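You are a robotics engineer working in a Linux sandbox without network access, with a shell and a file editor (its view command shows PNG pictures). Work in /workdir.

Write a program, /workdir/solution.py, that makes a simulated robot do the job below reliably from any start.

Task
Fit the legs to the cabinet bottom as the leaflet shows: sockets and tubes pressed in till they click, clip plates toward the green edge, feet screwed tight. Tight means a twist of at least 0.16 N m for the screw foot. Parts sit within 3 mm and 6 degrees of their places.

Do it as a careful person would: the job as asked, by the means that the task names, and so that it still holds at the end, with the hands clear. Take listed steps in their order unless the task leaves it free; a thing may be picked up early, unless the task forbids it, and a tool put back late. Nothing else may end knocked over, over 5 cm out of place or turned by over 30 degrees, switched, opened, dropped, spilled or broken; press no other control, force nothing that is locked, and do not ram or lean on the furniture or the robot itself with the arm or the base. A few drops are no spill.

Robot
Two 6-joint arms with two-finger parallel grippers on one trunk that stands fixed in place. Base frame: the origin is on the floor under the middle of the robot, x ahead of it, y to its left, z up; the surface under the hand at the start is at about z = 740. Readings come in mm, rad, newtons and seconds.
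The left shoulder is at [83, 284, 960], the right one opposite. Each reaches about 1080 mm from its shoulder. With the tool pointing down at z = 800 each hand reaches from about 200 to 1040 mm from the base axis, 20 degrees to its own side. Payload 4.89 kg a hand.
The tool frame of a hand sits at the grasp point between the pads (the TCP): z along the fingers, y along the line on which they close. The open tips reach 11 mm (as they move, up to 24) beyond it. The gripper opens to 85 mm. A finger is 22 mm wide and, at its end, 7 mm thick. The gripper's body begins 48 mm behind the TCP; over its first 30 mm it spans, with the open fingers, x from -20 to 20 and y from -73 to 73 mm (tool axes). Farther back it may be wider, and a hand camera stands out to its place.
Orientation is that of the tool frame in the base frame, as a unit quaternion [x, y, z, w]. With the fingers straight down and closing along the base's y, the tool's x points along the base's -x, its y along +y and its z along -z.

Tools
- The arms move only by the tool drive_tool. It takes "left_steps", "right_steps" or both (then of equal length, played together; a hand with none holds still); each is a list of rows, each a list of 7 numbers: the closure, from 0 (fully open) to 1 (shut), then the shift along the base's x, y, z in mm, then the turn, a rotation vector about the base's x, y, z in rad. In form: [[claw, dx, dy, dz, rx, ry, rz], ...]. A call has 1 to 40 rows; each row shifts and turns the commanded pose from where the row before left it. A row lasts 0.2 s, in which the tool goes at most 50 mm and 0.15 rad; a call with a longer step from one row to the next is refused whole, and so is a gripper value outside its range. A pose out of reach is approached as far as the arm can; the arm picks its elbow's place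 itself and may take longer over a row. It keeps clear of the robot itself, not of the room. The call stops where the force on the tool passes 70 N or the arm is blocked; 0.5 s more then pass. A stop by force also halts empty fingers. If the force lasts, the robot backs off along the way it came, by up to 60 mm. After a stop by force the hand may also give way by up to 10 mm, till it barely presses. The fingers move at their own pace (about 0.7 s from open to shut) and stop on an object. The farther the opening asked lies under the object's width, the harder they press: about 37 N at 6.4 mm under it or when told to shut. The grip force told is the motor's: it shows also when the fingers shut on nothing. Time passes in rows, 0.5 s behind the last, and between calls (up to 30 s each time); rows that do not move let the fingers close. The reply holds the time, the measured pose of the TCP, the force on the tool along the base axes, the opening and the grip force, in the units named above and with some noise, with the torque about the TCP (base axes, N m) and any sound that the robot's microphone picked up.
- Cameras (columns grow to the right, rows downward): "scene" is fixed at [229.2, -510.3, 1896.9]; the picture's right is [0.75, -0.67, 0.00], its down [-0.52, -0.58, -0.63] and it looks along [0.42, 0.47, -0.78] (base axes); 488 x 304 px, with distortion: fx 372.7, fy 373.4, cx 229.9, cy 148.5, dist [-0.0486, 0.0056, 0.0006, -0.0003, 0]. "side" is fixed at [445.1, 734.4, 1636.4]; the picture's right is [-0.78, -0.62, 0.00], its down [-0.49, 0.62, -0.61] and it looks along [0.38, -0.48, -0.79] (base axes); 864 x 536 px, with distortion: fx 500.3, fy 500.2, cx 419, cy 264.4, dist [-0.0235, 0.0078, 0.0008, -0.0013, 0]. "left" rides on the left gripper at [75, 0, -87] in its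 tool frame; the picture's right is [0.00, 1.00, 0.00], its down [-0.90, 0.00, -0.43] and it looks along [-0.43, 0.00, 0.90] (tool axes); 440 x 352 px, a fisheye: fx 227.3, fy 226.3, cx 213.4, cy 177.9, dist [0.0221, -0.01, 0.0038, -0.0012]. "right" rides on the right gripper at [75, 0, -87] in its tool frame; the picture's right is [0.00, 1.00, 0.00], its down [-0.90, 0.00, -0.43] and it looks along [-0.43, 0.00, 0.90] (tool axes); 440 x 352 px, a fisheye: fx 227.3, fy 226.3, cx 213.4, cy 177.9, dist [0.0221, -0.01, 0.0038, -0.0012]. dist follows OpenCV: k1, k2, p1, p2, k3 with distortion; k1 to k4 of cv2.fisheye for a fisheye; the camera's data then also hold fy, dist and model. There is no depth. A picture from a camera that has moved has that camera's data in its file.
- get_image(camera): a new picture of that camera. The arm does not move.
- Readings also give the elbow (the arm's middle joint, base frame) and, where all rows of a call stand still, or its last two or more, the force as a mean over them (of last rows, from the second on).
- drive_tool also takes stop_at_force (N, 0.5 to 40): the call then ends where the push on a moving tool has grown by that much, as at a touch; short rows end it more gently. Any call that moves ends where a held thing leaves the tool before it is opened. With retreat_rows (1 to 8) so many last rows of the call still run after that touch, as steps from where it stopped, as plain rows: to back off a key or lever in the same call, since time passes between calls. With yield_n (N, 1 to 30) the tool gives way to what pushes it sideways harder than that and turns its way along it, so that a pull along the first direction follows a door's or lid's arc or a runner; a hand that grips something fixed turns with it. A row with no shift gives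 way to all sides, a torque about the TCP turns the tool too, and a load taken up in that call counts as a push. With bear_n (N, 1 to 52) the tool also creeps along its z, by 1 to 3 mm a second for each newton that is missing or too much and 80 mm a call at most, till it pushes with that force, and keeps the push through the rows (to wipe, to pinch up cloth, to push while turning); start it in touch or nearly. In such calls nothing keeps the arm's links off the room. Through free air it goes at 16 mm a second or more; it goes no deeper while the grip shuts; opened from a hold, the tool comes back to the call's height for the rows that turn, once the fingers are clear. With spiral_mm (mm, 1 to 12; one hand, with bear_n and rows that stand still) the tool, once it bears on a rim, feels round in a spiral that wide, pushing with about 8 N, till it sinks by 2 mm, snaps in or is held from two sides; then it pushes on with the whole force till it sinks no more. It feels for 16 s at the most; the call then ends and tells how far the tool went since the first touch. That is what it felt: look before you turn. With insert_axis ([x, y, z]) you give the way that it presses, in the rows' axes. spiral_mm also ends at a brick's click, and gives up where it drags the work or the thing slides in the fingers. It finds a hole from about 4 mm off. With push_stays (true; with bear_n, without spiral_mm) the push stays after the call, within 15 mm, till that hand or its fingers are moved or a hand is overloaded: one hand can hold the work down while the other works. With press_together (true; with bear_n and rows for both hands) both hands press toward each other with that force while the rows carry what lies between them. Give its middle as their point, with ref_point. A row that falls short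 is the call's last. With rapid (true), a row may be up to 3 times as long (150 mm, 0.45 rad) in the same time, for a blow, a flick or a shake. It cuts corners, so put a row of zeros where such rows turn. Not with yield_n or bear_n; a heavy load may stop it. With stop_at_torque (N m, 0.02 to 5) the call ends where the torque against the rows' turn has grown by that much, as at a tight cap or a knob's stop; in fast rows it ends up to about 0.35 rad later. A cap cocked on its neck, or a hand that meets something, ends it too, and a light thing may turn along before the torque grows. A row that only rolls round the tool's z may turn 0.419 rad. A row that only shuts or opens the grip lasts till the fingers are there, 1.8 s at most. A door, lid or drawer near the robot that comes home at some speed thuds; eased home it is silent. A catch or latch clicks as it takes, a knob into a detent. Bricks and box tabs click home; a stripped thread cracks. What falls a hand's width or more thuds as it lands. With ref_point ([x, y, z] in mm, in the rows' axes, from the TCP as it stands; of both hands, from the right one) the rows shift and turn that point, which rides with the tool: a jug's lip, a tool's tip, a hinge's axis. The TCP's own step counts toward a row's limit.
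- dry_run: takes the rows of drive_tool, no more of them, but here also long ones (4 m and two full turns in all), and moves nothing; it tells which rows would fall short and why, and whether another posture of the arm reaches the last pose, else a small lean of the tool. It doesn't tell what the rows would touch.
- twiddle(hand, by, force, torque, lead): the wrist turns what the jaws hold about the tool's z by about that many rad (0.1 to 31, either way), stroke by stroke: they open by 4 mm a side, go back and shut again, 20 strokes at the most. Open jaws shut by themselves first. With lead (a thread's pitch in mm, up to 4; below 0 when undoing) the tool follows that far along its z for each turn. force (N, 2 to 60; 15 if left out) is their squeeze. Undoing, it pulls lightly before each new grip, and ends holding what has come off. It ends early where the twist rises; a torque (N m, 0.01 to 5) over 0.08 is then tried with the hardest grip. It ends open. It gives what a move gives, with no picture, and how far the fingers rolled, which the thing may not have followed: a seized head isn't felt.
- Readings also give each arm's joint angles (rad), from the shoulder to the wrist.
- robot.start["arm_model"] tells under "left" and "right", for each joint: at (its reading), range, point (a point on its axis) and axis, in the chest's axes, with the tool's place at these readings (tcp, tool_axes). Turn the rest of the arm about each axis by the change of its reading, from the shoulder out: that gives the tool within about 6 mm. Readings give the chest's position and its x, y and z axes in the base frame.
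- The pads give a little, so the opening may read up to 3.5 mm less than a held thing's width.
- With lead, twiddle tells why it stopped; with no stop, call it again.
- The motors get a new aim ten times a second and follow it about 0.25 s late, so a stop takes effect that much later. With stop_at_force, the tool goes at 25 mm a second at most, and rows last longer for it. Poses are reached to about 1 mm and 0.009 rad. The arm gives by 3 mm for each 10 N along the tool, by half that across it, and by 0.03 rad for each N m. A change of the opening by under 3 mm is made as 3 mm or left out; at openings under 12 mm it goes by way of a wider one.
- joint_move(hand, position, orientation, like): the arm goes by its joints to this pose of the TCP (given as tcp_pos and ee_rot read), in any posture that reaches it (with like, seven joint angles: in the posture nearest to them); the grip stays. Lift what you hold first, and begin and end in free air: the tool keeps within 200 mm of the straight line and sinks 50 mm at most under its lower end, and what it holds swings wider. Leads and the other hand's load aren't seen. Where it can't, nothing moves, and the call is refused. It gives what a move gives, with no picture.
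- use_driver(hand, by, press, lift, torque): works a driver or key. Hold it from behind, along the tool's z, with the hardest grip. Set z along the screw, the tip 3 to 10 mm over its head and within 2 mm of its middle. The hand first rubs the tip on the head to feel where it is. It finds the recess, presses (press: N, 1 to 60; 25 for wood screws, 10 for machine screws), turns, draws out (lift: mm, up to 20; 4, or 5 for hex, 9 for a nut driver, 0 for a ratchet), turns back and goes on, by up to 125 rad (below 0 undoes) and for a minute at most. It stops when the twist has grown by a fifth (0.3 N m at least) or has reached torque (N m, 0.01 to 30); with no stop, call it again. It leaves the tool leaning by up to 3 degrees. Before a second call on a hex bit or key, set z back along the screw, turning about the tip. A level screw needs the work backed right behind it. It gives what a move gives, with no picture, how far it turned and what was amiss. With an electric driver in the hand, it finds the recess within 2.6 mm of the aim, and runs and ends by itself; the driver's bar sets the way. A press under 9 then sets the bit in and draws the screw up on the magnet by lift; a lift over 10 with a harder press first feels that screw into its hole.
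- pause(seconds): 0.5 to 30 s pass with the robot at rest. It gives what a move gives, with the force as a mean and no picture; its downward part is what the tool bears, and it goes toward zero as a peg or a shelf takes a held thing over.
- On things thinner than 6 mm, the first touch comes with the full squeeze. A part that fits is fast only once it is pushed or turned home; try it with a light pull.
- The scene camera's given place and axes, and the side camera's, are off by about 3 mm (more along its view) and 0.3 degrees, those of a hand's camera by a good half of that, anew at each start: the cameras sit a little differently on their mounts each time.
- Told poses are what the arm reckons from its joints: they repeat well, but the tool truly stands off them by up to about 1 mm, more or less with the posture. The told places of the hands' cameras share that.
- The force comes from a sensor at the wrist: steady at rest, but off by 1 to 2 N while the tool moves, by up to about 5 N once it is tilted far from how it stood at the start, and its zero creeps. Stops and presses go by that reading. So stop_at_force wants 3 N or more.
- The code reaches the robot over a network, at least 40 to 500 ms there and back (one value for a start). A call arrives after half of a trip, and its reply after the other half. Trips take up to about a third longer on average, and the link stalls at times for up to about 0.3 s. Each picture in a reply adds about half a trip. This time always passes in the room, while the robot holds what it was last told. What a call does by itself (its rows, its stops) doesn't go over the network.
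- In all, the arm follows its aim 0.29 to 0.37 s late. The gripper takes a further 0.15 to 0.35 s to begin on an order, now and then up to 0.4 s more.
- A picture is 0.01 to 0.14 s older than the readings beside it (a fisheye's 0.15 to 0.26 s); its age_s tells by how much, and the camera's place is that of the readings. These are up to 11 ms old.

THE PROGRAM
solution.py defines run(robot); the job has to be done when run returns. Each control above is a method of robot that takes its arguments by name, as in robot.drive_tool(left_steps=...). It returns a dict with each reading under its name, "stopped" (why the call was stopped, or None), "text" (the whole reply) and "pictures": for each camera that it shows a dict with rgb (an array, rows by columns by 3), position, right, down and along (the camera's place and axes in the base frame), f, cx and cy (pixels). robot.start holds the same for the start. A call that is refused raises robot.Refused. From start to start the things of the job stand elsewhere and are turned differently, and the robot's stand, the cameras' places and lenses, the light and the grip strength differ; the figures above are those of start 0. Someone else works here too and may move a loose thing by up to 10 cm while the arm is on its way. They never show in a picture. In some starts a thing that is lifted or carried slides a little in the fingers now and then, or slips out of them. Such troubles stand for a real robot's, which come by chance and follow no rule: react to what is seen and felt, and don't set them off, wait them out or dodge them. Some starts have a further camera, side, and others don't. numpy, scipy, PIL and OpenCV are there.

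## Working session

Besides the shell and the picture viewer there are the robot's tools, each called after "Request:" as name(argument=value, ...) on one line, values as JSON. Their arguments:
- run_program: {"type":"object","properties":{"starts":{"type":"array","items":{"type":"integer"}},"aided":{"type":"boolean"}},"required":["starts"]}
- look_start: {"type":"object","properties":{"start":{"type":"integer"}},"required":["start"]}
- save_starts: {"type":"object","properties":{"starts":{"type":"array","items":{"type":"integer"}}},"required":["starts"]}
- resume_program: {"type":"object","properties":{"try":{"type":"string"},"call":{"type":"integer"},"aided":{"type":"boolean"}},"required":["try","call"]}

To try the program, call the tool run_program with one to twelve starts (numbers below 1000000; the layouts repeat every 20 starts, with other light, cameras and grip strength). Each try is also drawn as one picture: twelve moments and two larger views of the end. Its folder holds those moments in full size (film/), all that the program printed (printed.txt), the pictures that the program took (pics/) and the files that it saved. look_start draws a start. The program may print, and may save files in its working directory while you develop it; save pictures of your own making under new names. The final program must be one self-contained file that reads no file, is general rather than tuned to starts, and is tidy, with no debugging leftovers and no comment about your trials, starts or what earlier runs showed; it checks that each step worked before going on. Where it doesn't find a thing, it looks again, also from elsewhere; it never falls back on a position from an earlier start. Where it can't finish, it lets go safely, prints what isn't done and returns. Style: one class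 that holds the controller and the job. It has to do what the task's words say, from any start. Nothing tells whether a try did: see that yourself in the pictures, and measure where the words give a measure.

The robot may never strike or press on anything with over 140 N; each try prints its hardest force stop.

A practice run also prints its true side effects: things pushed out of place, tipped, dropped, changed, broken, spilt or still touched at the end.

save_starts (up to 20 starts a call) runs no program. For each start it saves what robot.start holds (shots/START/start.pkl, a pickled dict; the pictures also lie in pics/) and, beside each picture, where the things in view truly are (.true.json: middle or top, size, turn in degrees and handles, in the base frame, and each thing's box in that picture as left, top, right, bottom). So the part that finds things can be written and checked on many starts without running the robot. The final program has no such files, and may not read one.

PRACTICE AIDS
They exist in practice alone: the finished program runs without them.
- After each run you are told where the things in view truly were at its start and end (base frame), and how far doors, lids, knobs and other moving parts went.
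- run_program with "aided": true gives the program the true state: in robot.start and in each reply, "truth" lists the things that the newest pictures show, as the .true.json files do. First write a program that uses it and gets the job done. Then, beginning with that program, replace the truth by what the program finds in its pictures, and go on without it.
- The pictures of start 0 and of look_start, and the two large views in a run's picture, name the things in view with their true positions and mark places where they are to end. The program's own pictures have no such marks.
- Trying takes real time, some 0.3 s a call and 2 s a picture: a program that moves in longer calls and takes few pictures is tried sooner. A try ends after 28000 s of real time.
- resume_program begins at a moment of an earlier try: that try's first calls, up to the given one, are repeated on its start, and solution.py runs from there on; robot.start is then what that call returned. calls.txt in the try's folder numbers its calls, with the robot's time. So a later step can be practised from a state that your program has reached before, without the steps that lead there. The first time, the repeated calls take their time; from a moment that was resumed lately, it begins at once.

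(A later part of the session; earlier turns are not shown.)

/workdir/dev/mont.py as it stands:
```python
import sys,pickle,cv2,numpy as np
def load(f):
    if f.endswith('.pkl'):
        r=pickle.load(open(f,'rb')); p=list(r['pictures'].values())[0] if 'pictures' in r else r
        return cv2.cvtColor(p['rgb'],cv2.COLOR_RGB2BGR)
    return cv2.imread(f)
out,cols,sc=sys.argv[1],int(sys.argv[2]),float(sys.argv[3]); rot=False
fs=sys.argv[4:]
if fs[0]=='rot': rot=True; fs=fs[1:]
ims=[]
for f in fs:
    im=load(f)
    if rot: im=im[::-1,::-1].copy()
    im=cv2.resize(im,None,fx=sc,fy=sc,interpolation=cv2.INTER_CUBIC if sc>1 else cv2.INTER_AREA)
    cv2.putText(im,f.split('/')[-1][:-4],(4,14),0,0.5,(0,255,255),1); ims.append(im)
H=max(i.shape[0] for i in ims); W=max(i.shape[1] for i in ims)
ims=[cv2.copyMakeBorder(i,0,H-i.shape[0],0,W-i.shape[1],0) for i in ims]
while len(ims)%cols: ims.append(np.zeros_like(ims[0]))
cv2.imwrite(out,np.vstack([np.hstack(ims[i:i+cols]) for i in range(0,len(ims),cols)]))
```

View /tmp/a.png

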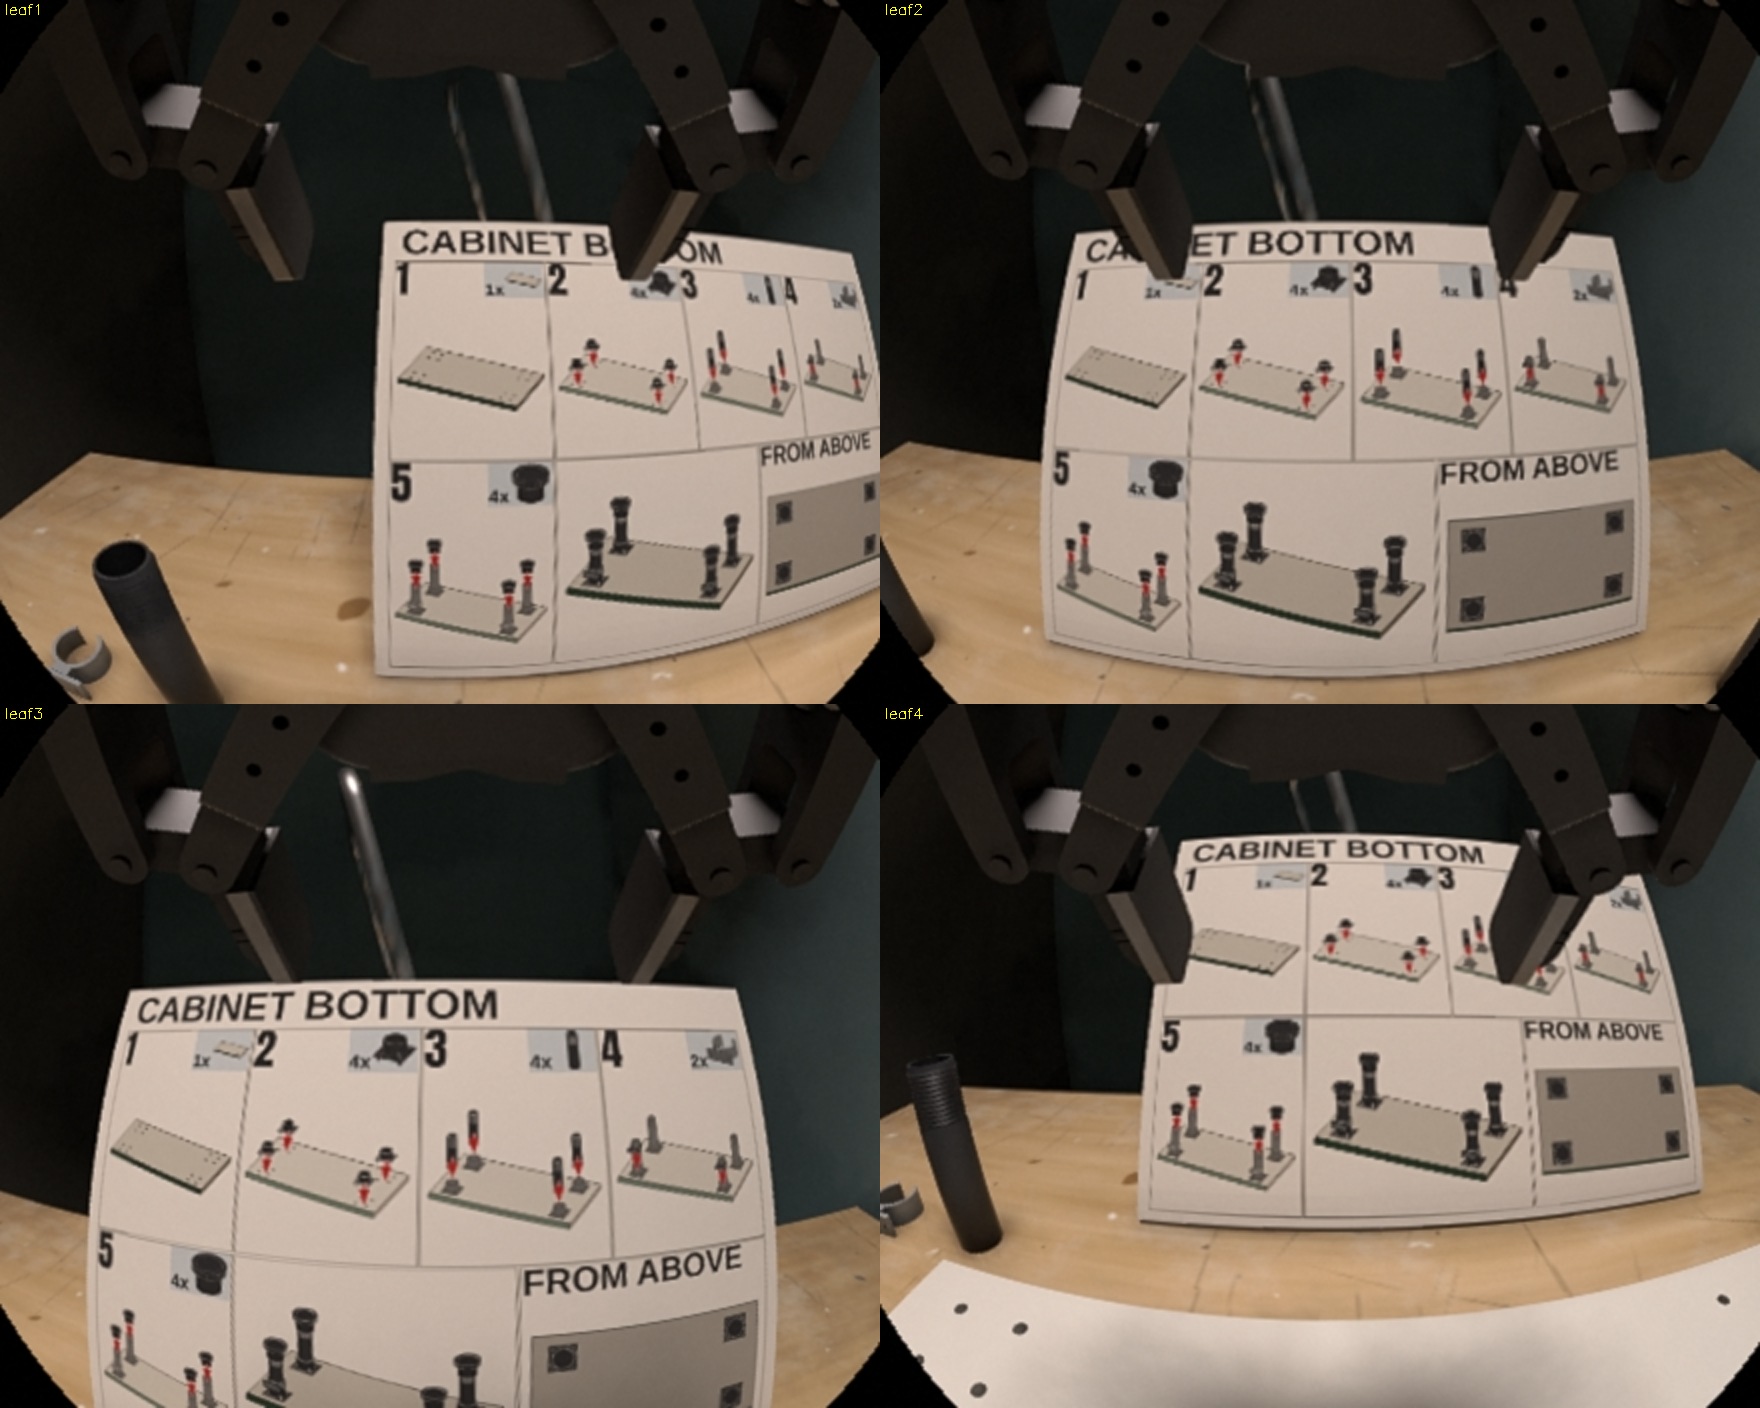

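View /tmp/b.png

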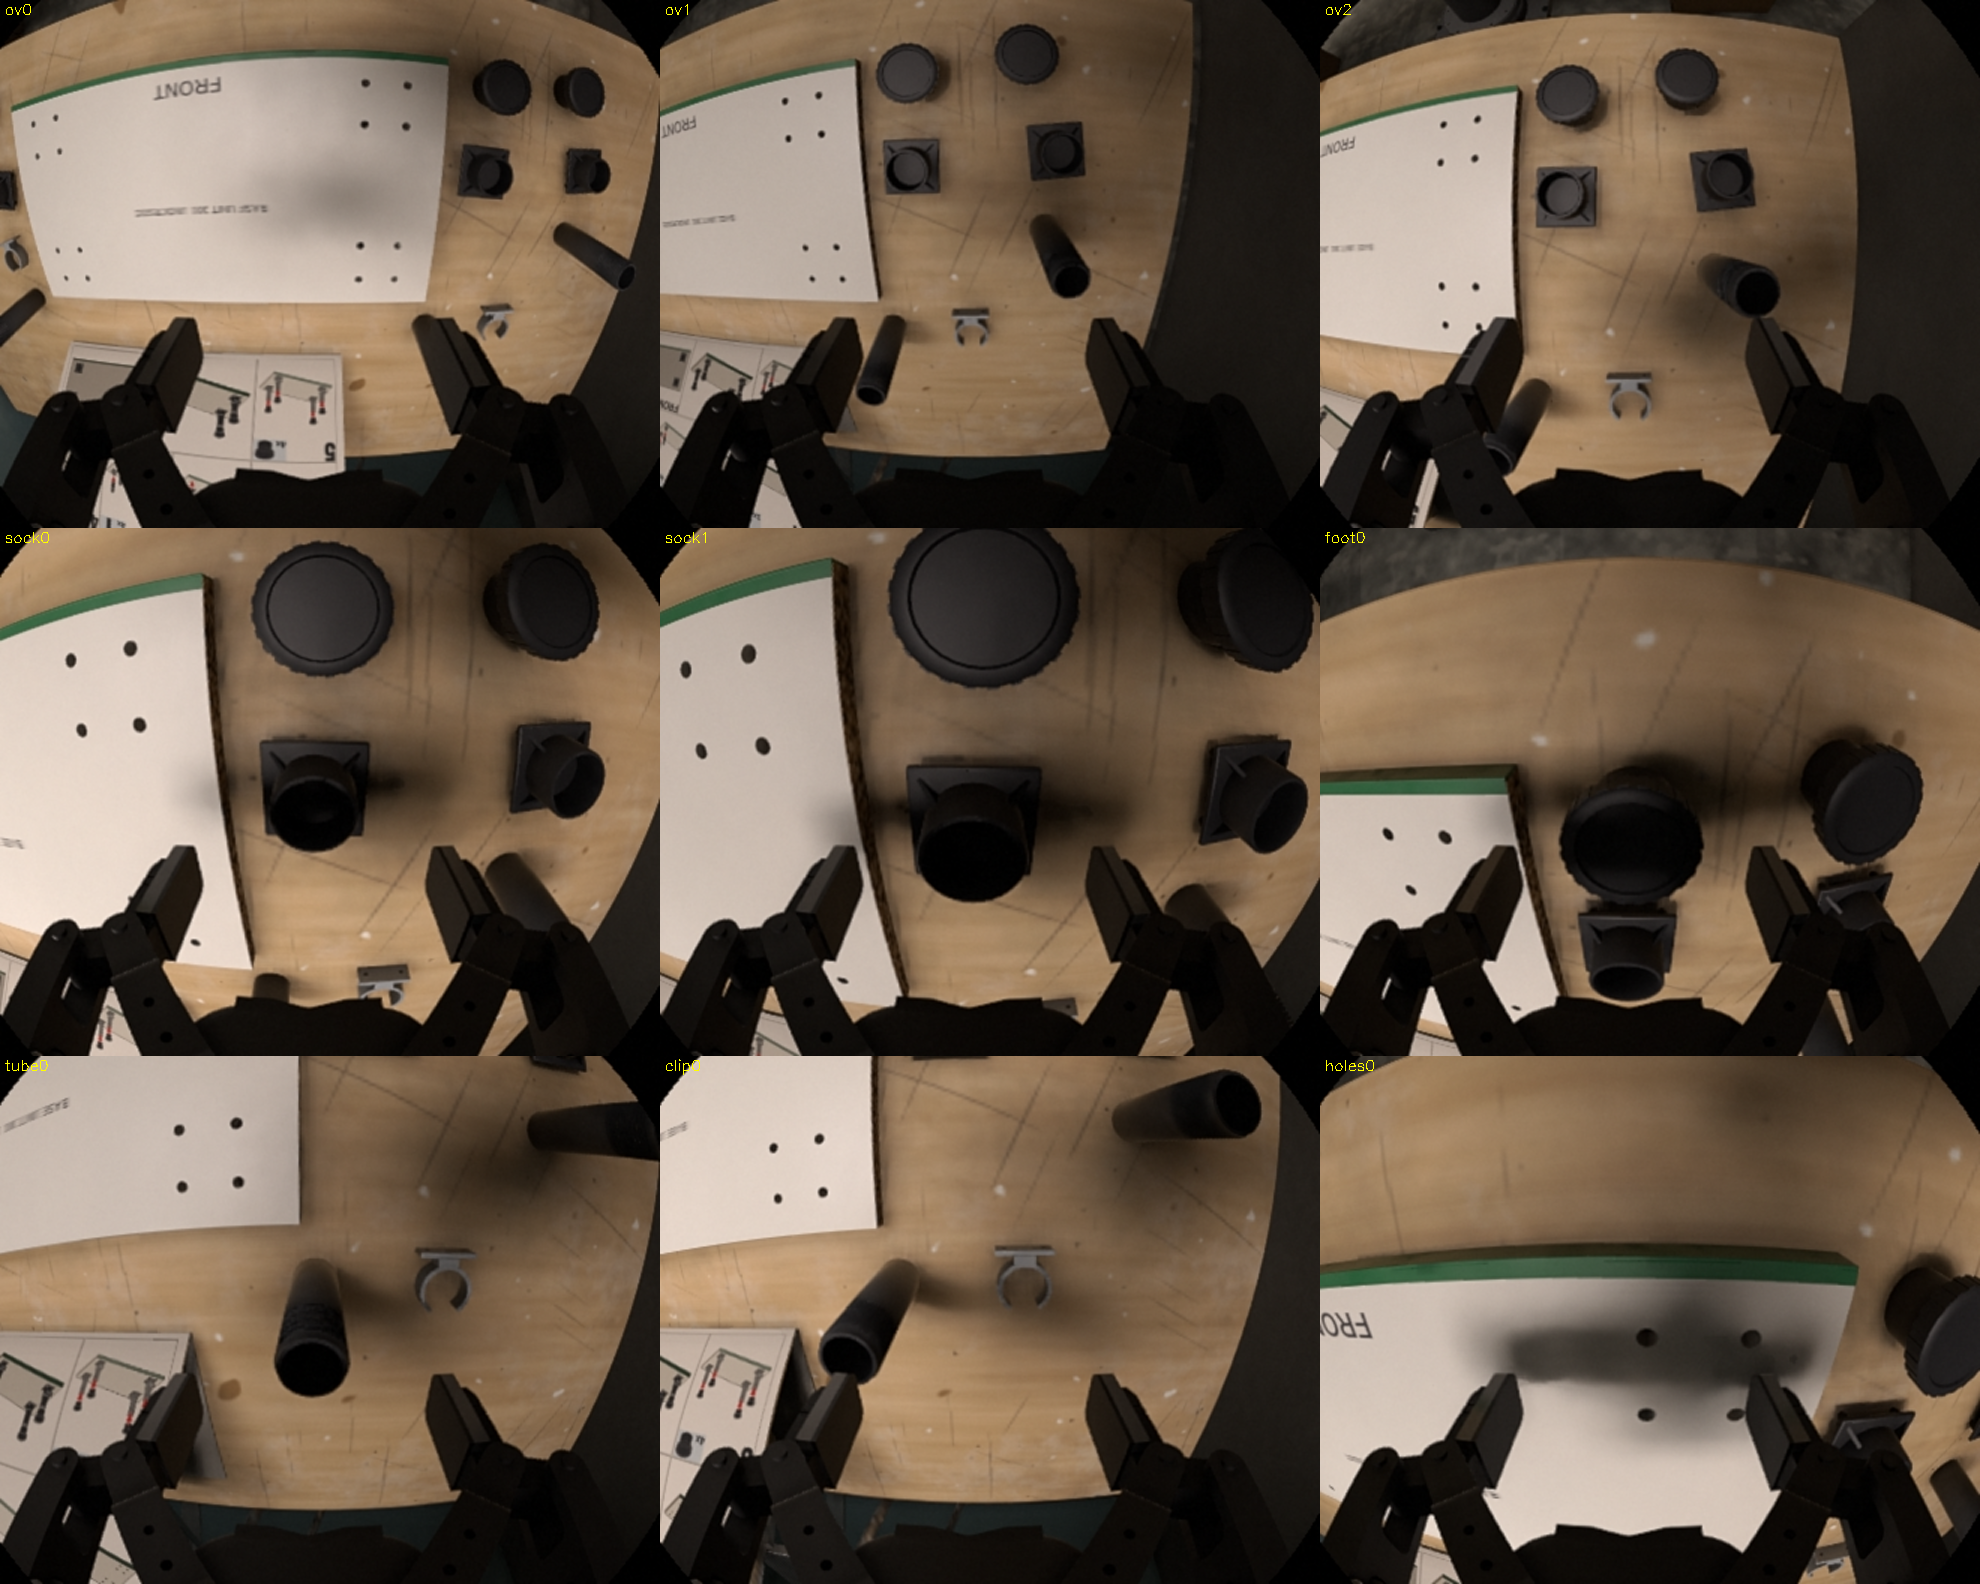

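View /workdir/runs/002_start0/film.png

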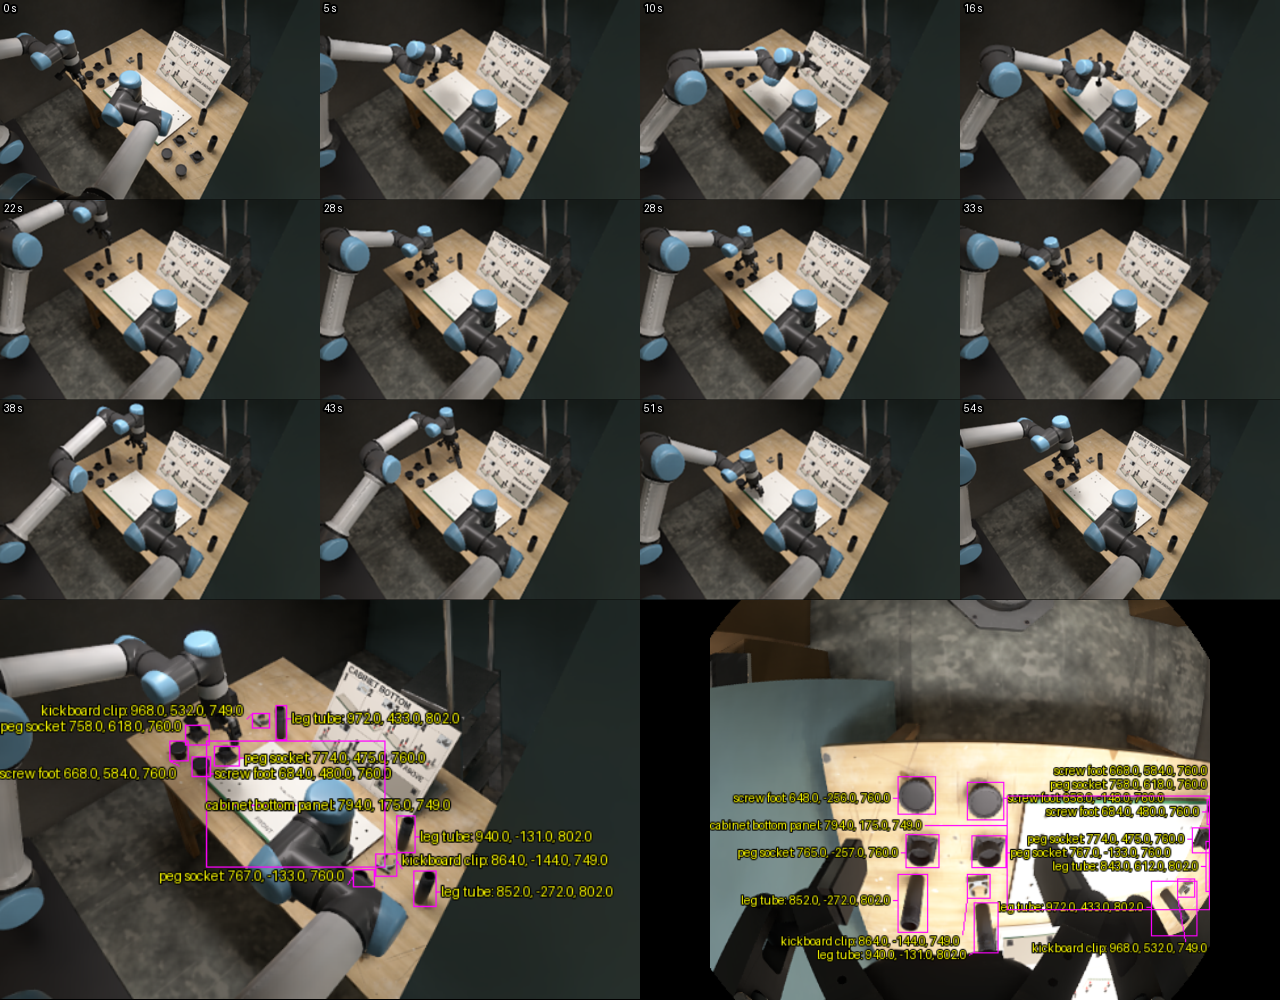

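```bash
cd /workdir && cat > dev/geo.py <<'EOF'
import numpy as np, cv2, pickle
def pic(f):
    r=pickle.load(open(f,'rb')); return list(r['pictures'].values())[0] if 'pictures' in r else r
def axes(p):
    M=np.array([p['right'],p['down'],p['along']],float); u,_,v=np.linalg.svd(M); return u@v
def proj(p,X):
    c=(np.asarray(X,float)-p['position'])@axes(p).T
    k=p['dist']
    if p['model']=='fisheye':
        r=np.hypot(c[...,0],c[...,1]); t=np.arctan2(r,c[...,2]); td=t*(1+k[0]*t**2+k[1]*t**4+k[2]*t**6+k[3]*t**8)
        s=td/np.maximum(r,1e-9); x,y=c[...,0]*s,c[...,1]*s
    else:
        a,b=c[...,0]/c[...,2],c[...,1]/c[...,2]; r2=a*a+b*b; g=1+k[0]*r2+k[1]*r2**2+k[4]*r2**3
        x=a*g+2*k[2]*a*b+k[3]*(r2+2*a*a); y=b*g+k[2]*(r2+2*b*b)+2*k[3]*a*b
    return np.stack([p['f']*x+p['cx'],p['fy']*y+p['cy']],-1)
def ray(p,uv):
    uv=np.asarray(uv,float); x=(uv[...,0]-p['cx'])/p['f']; y=(uv[...,1]-p['cy'])/p['fy']; k=p['dist']
    td=np.hypot(x,y); t=td.copy()
    for _ in range(10): t=td/(1+k[0]*t**2+k[1]*t**4+k[2]*t**6+k[3]*t**8)
    s=np.sin(t)/np.maximum(td,1e-9)
    return np.stack([x*s,y*s,np.cos(t)],-1)@axes(p)
def onz(p,uv,z):
    d=ray(p,uv); return p['position']+d*((z-p['position'][2])/d[...,2])[...,None]
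def plane(p,o,eu,ev,w,h,s):
    u,v=np.meshgrid((np.arange(int(w*s))+.5)/s-w/2,(np.arange(int(h*s))+.5)/s-h/2)
    X=np.array(o,float)+u[...,None]*np.array(eu,float)+v[...,None]*np.array(ev,float)
    q=proj(p,X).astype(np.float32)
    return cv2.remap(cv2.cvtColor(p['rgb'],cv2.COLOR_RGB2BGR),q[...,0],q[...,1],cv2.INTER_CUBIC)
def tri(obs):
    A=np.zeros((3,3)); b=np.zeros(3)
    for p,uv in obs:
        d=ray(p,uv); M=np.eye(3)-np.outer(d,d); A+=M; b+=M@p['position']
    return np.linalg.solve(A,b)
EOF
cd dev; python3 -c "
from geo import *
D='../runs/002_start0/'
P=[pic(D+f'leaf{i}.pkl') for i in (1,2,3,4)]
def uv(x,y,i): 
    x-=880*(i%2); y-=704*(i//2); return [439.5-x/2,351.5-y/2]
print('TL',tri([(P[0],uv(385,222,0)),(P[1],uv(1077,234,1)),(P[2],uv(131,990,2)),(P[3],uv(1180,842,3))]))
print('TR',tri([(P[0],uv(853,254,0)),(P[1],uv(1613,238,1)),(P[2],uv(736,989,2))]))
print('BL',tri([(P[0],uv(377,675,0)),(P[1],uv(1047,640,1)),(P[3],uv(1140,1222,3))]))
print('BR',tri([(P[1],uv(1645,630,1)),(P[3],uv(1700,1191,3))]))
print('clipL',tri([(P[1],uv(1228,575,1)),(P[3],uv(1343,1120,3)),(P[0],uv(596,575,0))]))
print('clipR',tri([(P[1],uv(1364,610,1)),(P[3],uv(1470,1150,3)),(P[0],uv(710,583,0))]))
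print('step4',tri([(P[1],uv(1600,388,1)),(P[2],uv(722,1172,2)),(P[3],uv(1643,970,3))]))
p=pic(D+'ov0.pkl')
g=cv2.cvtColor(p['rgb'],cv2.COLOR_RGB2GRAY)
for x,y in [(366,83),(407,85),(365,124),(406,126),(360,245),(398,245),(358,279),(394,279),(34,124),(55,118),(38,156),(59,151),(58,250),(80,250),(66,278),(87,278)]:
    print(np.round(onz(p,np.array([x+.5,y+.5])/1.5-.5,758),1))
"

```

```text
TL [1167.67889147  328.3846786  1005.14487452]
TR [1162.90004902  -89.97181919 1005.00911885]
BL [1016.05946861  326.22123353  742.68545667]
BR [1020.83656952  -96.51958236  740.14263605]
clipL [1046.24329166  192.49614233  804.64612535]
clipR [1038.03889618  110.94538668  786.86232991]
step4 [1099.49437667  -50.49734669  904.47134815]
[693.  342.3 758. ]
[692.5 381.1 758. ]
[732.5 342.  758. ]
[732.6 381.5 758. ]
[856.1 341.2 758. ]
[855.9 381.8 758. ]
[896.1 341.  758. ]
[896.4 381.1 758. ]
[693.5 -36.7 758. ]
[6.936e+02 7.000e-01 7.580e+02]
[733.3 -36.9 758. ]
[733.    0.9 758. ]
[856.4 -37.1 758. ]
[857.4   2.7 758. ]
[897.  -37.7 758. ]
[896.5   1.2 758. ]
```

```bash
cd /workdir && cat > dev/base.py <<'EOF'
import numpy as np, pickle, time
from scipy.spatial.transform import Rotation as Rot
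DOWN=Rot.from_quat([0,1,0,0])
def ori(yaw=0,pitch=0): return Rot.from_euler('z',yaw,degrees=True)*Rot.from_euler('y',-pitch,degrees=True)*DOWN
KNOWN=('time_s','left_','right_','chest ','left joints','right joints')
class P:
    def __init__(s,r):
        s.r=r; s.last=r.start; s.claw={h:1-r.start[h+'_width']/85.1 if r.start[h+'_gripper_force']<3 else 1 for h in ('left','right')}
        s.claw={h:min(1,max(0,c)) for h,c in s.claw.items()}
        s.cmd={}; s.sync('left'); s.sync('right')
    def sync(s,h): s.cmd[h]=(np.array(s.last[h+'_tcp_pos'],float),Rot.from_quat(s.last[h+'_ee_rot']))
    def rep(s,h,tag):
        r=s.last; e=(Rot.from_quat(r[h+'_ee_rot'])*DOWN.inv()).as_euler('ZYX',degrees=True)
        extra=[l for l in r['text'].split('\n') if not l.startswith(KNOWN)]
        print(tag,h,r['time_s'],r[h+'_tcp_pos'],np.round(e,1),'F',r.get(h+'_mean force',r[h+'_contact_force']),'T',r[h+'_ft_torque'],'w',r[h+'_width'],r[h+'_gripper_force'],extra or '')
    def rows(s,h,rows,tag='rows',**k):
        s.last=s.r.drive_tool(**{h+'_steps':[[float(x) for x in r] for r in rows]},**k); s.claw[h]=rows[-1][0]
        s.rep(h,tag); s.sync(h); return s.last
    def move(s,h,p,R=None,claw=None,step=45,still=2,tag='move',**k):
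        p0,R0=s.cmd[h]; R=R0 if R is None else R; d=np.array(p,float)-p0; rv=(R*R0.inv()).as_rotvec()
        c=s.claw[h] if claw is None else claw
        n=int(max(1,np.ceil(np.linalg.norm(d)/step),np.ceil(np.linalg.norm(rv)/0.14)))
        s.rows(h,[[c,*(d/n),*(rv/n)]]*n+[[c,0,0,0,0,0,0]]*still,tag=tag,**k)
        if not s.last['stopped'] and not k and np.linalg.norm(s.cmd[h][0]-p)<25: s.cmd[h]=(np.array(p,float),R)
        return s.last
    def grip(s,h,c):
        k=s.cmd[h]; s.rows(h,[[c,0,0,0,0,0,0]]*3,tag='grip'); s.cmd[h]=k
    def look(s,h,name):
        r=s.r.get_image(camera=h); pickle.dump(r,open(f'{name}.pkl','wb')); return r
    def truth(s,name,cam='side'):
        r=s.r.get_image(camera=cam)
        for t in r.get('truth',[]):
            if name in t['name']: print('   truth',t['name'],t['centre'],t['yaw'],t['tilt'],t['foot_top_z'],{k:v for k,v in t.items() if k not in('name','centre','yaw','tilt','foot_top_z','size','box')})
EOF
cat dev/base.py > solution.py; cat >> solution.py <<'EOF'
def run(robot):
    p=P(robot); L='left'; R='right'
    p.move(R,[560,-200,1050],ori())
    p.move(L,[850,190,950],ori(0,45))
    p.move(L,[1030,190,850],ori(0,45)); p.look(L,'leaf0')
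    p.move(L,[1025,110,840],ori(0,45)); p.look(L,'leaf1')
    p.move(L,[1025,150,850],ori(0,35)); p.look(L,'leaf2')
    p.move(L,[900,200,1000],ori(0,35))
    p.move(L,[600,500,1000],ori(0,0))
    p.move(R,[850,-20,1000],ori(0,45))
    p.move(R,[1080,-45,940],ori(0,45)); p.look(R,'leaf3')
    p.move(R,[1020,-40,830],ori(0,45)); p.look(R,'leaf4')
    p.move(R,[850,-20,1000],ori(0,45))
    p.move(R,[700,0,1000],ori(90,0))
    p.move(R,[700,240,960],ori(90,60))
    def show(n):
        p.move(L,[p.cmd[L][0][0],p.cmd[L][0][1],1000],None)
        p.move(L,[700,300,1000],ori(0,0)); p.look(L,n+'_own'); p.look(R,n+'0')
        p.move(L,[700,300,1000],ori(-40,0)); p.look(R,n+'1')
        p.move(L,[700,300,1000],ori(0,0))
    def pick(n,x,y,z,yaw):
        p.move(L,[x,y,1000],ori(yaw)); p.move(L,[x,y,z]); p.grip(L,1); show(n)
        p.move(L,[x,y,1000],ori(yaw)); p.move(L,[x,y,z+1]); p.grip(L,0); p.move(L,[x,y,1000])
    pick('sock',774,475,783,0)
    pick('foot',684,480,783,0)
    pick('tube',843,612,850,0)
EOF
```

```text
(no output)
```

Request:
run_program(starts=[0], aided=true)

```text
start 0: the program ran to its end; ended at 123 s after 60 calls; force stops 0; side effects: none; picture: runs/003_start0/film.png
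truly, at the start (base frame, mm): kickboard clip middle [968.0, 532.0, 749.0], turned -88.0 degrees; kickboard clip middle [864.0, -144.0, 749.0], turned -79.0 degrees; peg socket middle [774.0, 475.0, 760.0], turned -91.0 degrees; leg tube middle [971.0, 435.0, 802.0], turned -89.0 degrees; screw foot middle [684.0, 480.0, 760.0], turned -69.0 degrees; peg socket middle [767.0, -133.0, 760.0], turned -99.0 degrees; leg tube middle [940.0, -131.0, 802.0], turned -124.0 degrees; screw foot middle [658.0, -148.0, 760.0], turned -100.0 degrees; peg socket middle [758.0, 618.0, 760.0], turned -83.0 degrees; leg tube middle [843.0, 612.0, 802.0], turned -128.0 degrees; screw foot middle [668.0, 584.0, 760.0], turned -74.0 degrees; peg socket middle [765.0, -257.0, 760.0], turned -101.0 degrees; leg tube middle [852.0, -272.0, 802.0], turned -93.0 degrees; screw foot middle [648.0, -256.0, 760.0], turned -88.0 degrees; cabinet bottom panel middle [794.0, 175.0, 749.0], turned -90.0 degrees
truly, at the end (base frame, mm): kickboard clip middle [968.0, 532.0, 749.0], turned -88.0 degrees; kickboard clip middle [864.0, -144.0, 749.0], turned -79.0 degrees; peg socket middle [774.0, 476.0, 760.0], turned -91.0 degrees; leg tube middle [971.0, 435.0, 802.0], turned -89.0 degrees; screw foot middle [684.0, 481.0, 760.0], turned -70.0 degrees; peg socket middle [767.0, -133.0, 760.0], turned -99.0 degrees; leg tube middle [940.0, -131.0, 802.0], turned -124.0 degrees; screw foot middle [658.0, -148.0, 760.0], turned -100.0 degrees; peg socket middle [758.0, 618.0, 760.0], turned -83.0 degrees; leg tube middle [843.0, 613.0, 802.0], turned -128.0 degrees; screw foot middle [668.0, 584.0, 760.0], turned -74.0 degrees; peg socket middle [765.0, -257.0, 760.0], turned -101.0 degrees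; leg tube middle [852.0, -272.0, 802.0], turned -93.0 degrees; screw foot middle [648.0, -256.0, 760.0], turned -88.0 degrees; cabinet bottom panel middle [794.0, 175.0, 749.0], turned -90.0 degrees; leg leaflet middle [1112.0, 121.0, 873.0], turned -90.0 degrees
[0. 0. 0.] F [-0.6, -0.07, 0.51] T [-0.03, -0.01, -0.01] w 84.8 0.0 
move left 67.7 [684.6, 480.8, 1000.0] [-0.1 -0.1  0. ] F [-0.75, 0.26, -0.08] T [-0.01, -0.04, 0.0] w 84.8 0.2 
move left 70.1 [683.9, 480.7, 782.9] [0. 0. 0.] F [0.48, 0.25, -0.02] T [0.02, 0.02, 0.0] w 84.8 0.0 
grip left 73.0 [683.9, 480.7, 783.3] [-0.1  0.   0. ] F [-0.23, 0.16, 0.87] T [0.01, -0.05, 0.02] w 55.7 37.1 
move left 75.5 [683.7, 480.7, 1000.3] [0. 0. 0.] F [-0.78, 0.04, 0.11] T [-0.03, -0.08, -0.01] w 55.7 36.7 
move left 77.9 [700.4, 300.2, 999.5] [-0.1  0.   0. ] F [-0.31, -0.48, -0.15] T [-0.02, -0.05, -0.01] w 55.7 36.9 
move left 81.5 [700.3, 300.3, 1000.1] [-40.   -0.1   0. ] F [-0.19, 0.33, 0.01] T [-0.04, 0.01, 0.01] w 55.7 36.9 
move left 84.5 [700.2, 300.2, 999.7] [0. 0. 0.] F [-0.18, 0.27, -0.16] T [-0.05, -0.02, -0.01] w 55.7 35.9 
move left 87.0 [684.2, 481.3, 999.9] [0. 0. 0.] F [-0.26, 0.64, -0.14] T [0.04, -0.06, 0.01] w 55.7 36.3 
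move left 89.4 [684.1, 480.8, 783.7] [ 0.  -0.1  0. ] F [0.16, 0.5, -0.65] T [-0.07, -0.09, 0.01] w 55.7 37.0 
grip left 91.6 [684.1, 480.8, 783.8] [0. 0. 0.] F [-0.65, 0.48, 0.16] T [-0.07, -0.12, 0.0] w 85.1 0.0 
move left 94.0 [684.1, 480.8, 1000.3] [ 0.  -0.1  0. ] F [-0.26, -0.46, 0.35] T [0.06, 0.05, -0.01] w 85.1 0.0 
move left 96.5 [842.8, 612.6, 999.8] [0. 0. 0.] F [0.3, 0.41, 0.57] T [-0.02, -0.04, 0.01] w 85.1 0.0 
move left 98.7 [843.6, 613.0, 850.1] [ 0.  -0.1  0. ] F [0.27, 0.58, -0.07] T [-0.05, 0.03, -0.01] w 85.1 0.0 
grip left 101.3 [843.5, 613.0, 850.3] [ 0.  -0.1  0. ] F [0.07, 0.43, 0.51] T [-0.04, 0.02, -0.01] w 33.3 36.6 
move left 103.6 [843.3, 612.8, 1000.1] [0. 0. 0.] F [-0.07, -0.04, 0.42] T [-0.03, 0.05, -0.01] w 33.3 36.6 
move left 106.6 [700.3, 300.7, 1000.2] [ 0.   0.  -0.1] F [-0.36, -0.39, -0.32] T [-0.02, 0.03, -0.01] w 33.3 37.0 
move left 110.1 [700.4, 300.8, 999.7] [-40.   -0.   -0.1] F [-0.13, 0.5, 0.16] T [-0.07, -0.01, 0.01] w 33.3 37.5 
move left 113.1 [700.4, 300.7, 999.8] [ 0.1  0.  -0.1] F [0.49, 0.37, -0.67] T [-0.06, 0.1, -0.01] w 33.3 37.0 
move left 116.2 [843.0, 613.1, 999.5] [ 0.  -0.1  0. ] F [-0.25, 0.52, -0.12] T [0.06, -0.12, 0.0] w 33.3 36.8 
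move left 118.4 [843.2, 613.0, 850.7] [ 0.  -0.1  0. ] F [-0.25, 0.21, -0.68] T [0.01, -0.15, 0.01] w 33.3 36.8 
grip left 120.7 [843.2, 612.9, 850.9] [ 0.  -0.1  0. ] F [-0.88, 0.04, 0.13] T [-0.03, -0.13, 0.01] w 85.1 0.1 
move left 122.9 [843.1, 613.1, 999.8] [ 0.   0.  -0.1] F [-0.7, 0.29, 0.77] T [-0.09, -0.04, -0.03] w 85.1 0.0
```

```bash
cd /workdir/runs/003_start0; grep -E "grip|\['" printed.txt | cut -c1-300; python3 /workdir/dev/mont.py /tmp/b.png 3 1.5 rot sock_own.pkl sock0.pkl sock1.pkl foot_own.pkl foot0.pkl foot1.pkl tube_own.pkl tube0.pkl tube1.pkl
cd /workdir/dev; python3 -c "
from geo import *
D='../runs/003_start0/'
ev=-np.array([0.5,0,0.866]); eu=[0,-1,0]
a=plane(pic(D+'leaf2.pkl'),[1052,150,803],eu,ev,150,110,6)
b=plane(pic(D+'leaf1.pkl'),[1052,150,803],eu,ev,150,110,6)
c=plane(pic(D+'leaf3.pkl'),[1115,-40,915],eu,ev,112.5,82.5,8)
d=plane(pic(D+'leaf4.pkl'),[1052,-15,803],eu,ev,150,110,6)
im=np.vstack([np.hstack([a,b]),np.hstack([c,d])]); im=(255*(im/255.)**0.6).astype(np.uint8)
cv2.imwrite('/tmp/a.png',im)
"
```

```text
move right 24.4 [1041.3, -41.8, 949.5] [  0.3 -44.9  -0.1] F [-0.4, -1.4, -1.0] T [0.16, -0.17, 0.15] w 85.1 0.1 ['right hand out of reach, approached as far as the arm can: row 6 (row 6: joint 3 at its end (1 is at the shoulder); short by 39.0 mm and 0.0 rad)']
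grip left 44.2 [774.5, 475.8, 783.1] [0. 0. 0.] F [-0.61, 0.07, 0.87] T [-0.04, -0.06, 0.01] w 41.9 36.7 
grip left 63.2 [774.3, 475.6, 783.5] [0. 0. 0.] F [-0.38, 0.58, 0.33] T [-0.08, -0.04, 0.02] w 84.8 0.1 
grip left 73.0 [683.9, 480.7, 783.3] [-0.1  0.   0. ] F [-0.23, 0.16, 0.87] T [0.01, -0.05, 0.02] w 55.7 37.1 
grip left 91.6 [684.1, 480.8, 783.8] [0. 0. 0.] F [-0.65, 0.48, 0.16] T [-0.07, -0.12, 0.0] w 85.1 0.0 
grip left 101.3 [843.5, 613.0, 850.3] [ 0.  -0.1  0. ] F [0.07, 0.43, 0.51] T [-0.04, 0.02, -0.01] w 33.3 36.6 
grip left 120.7 [843.2, 612.9, 850.9] [ 0.  -0.1  0. ] F [-0.88, 0.04, 0.13] T [-0.03, -0.13, 0.01] w 85.1 0.1 
```

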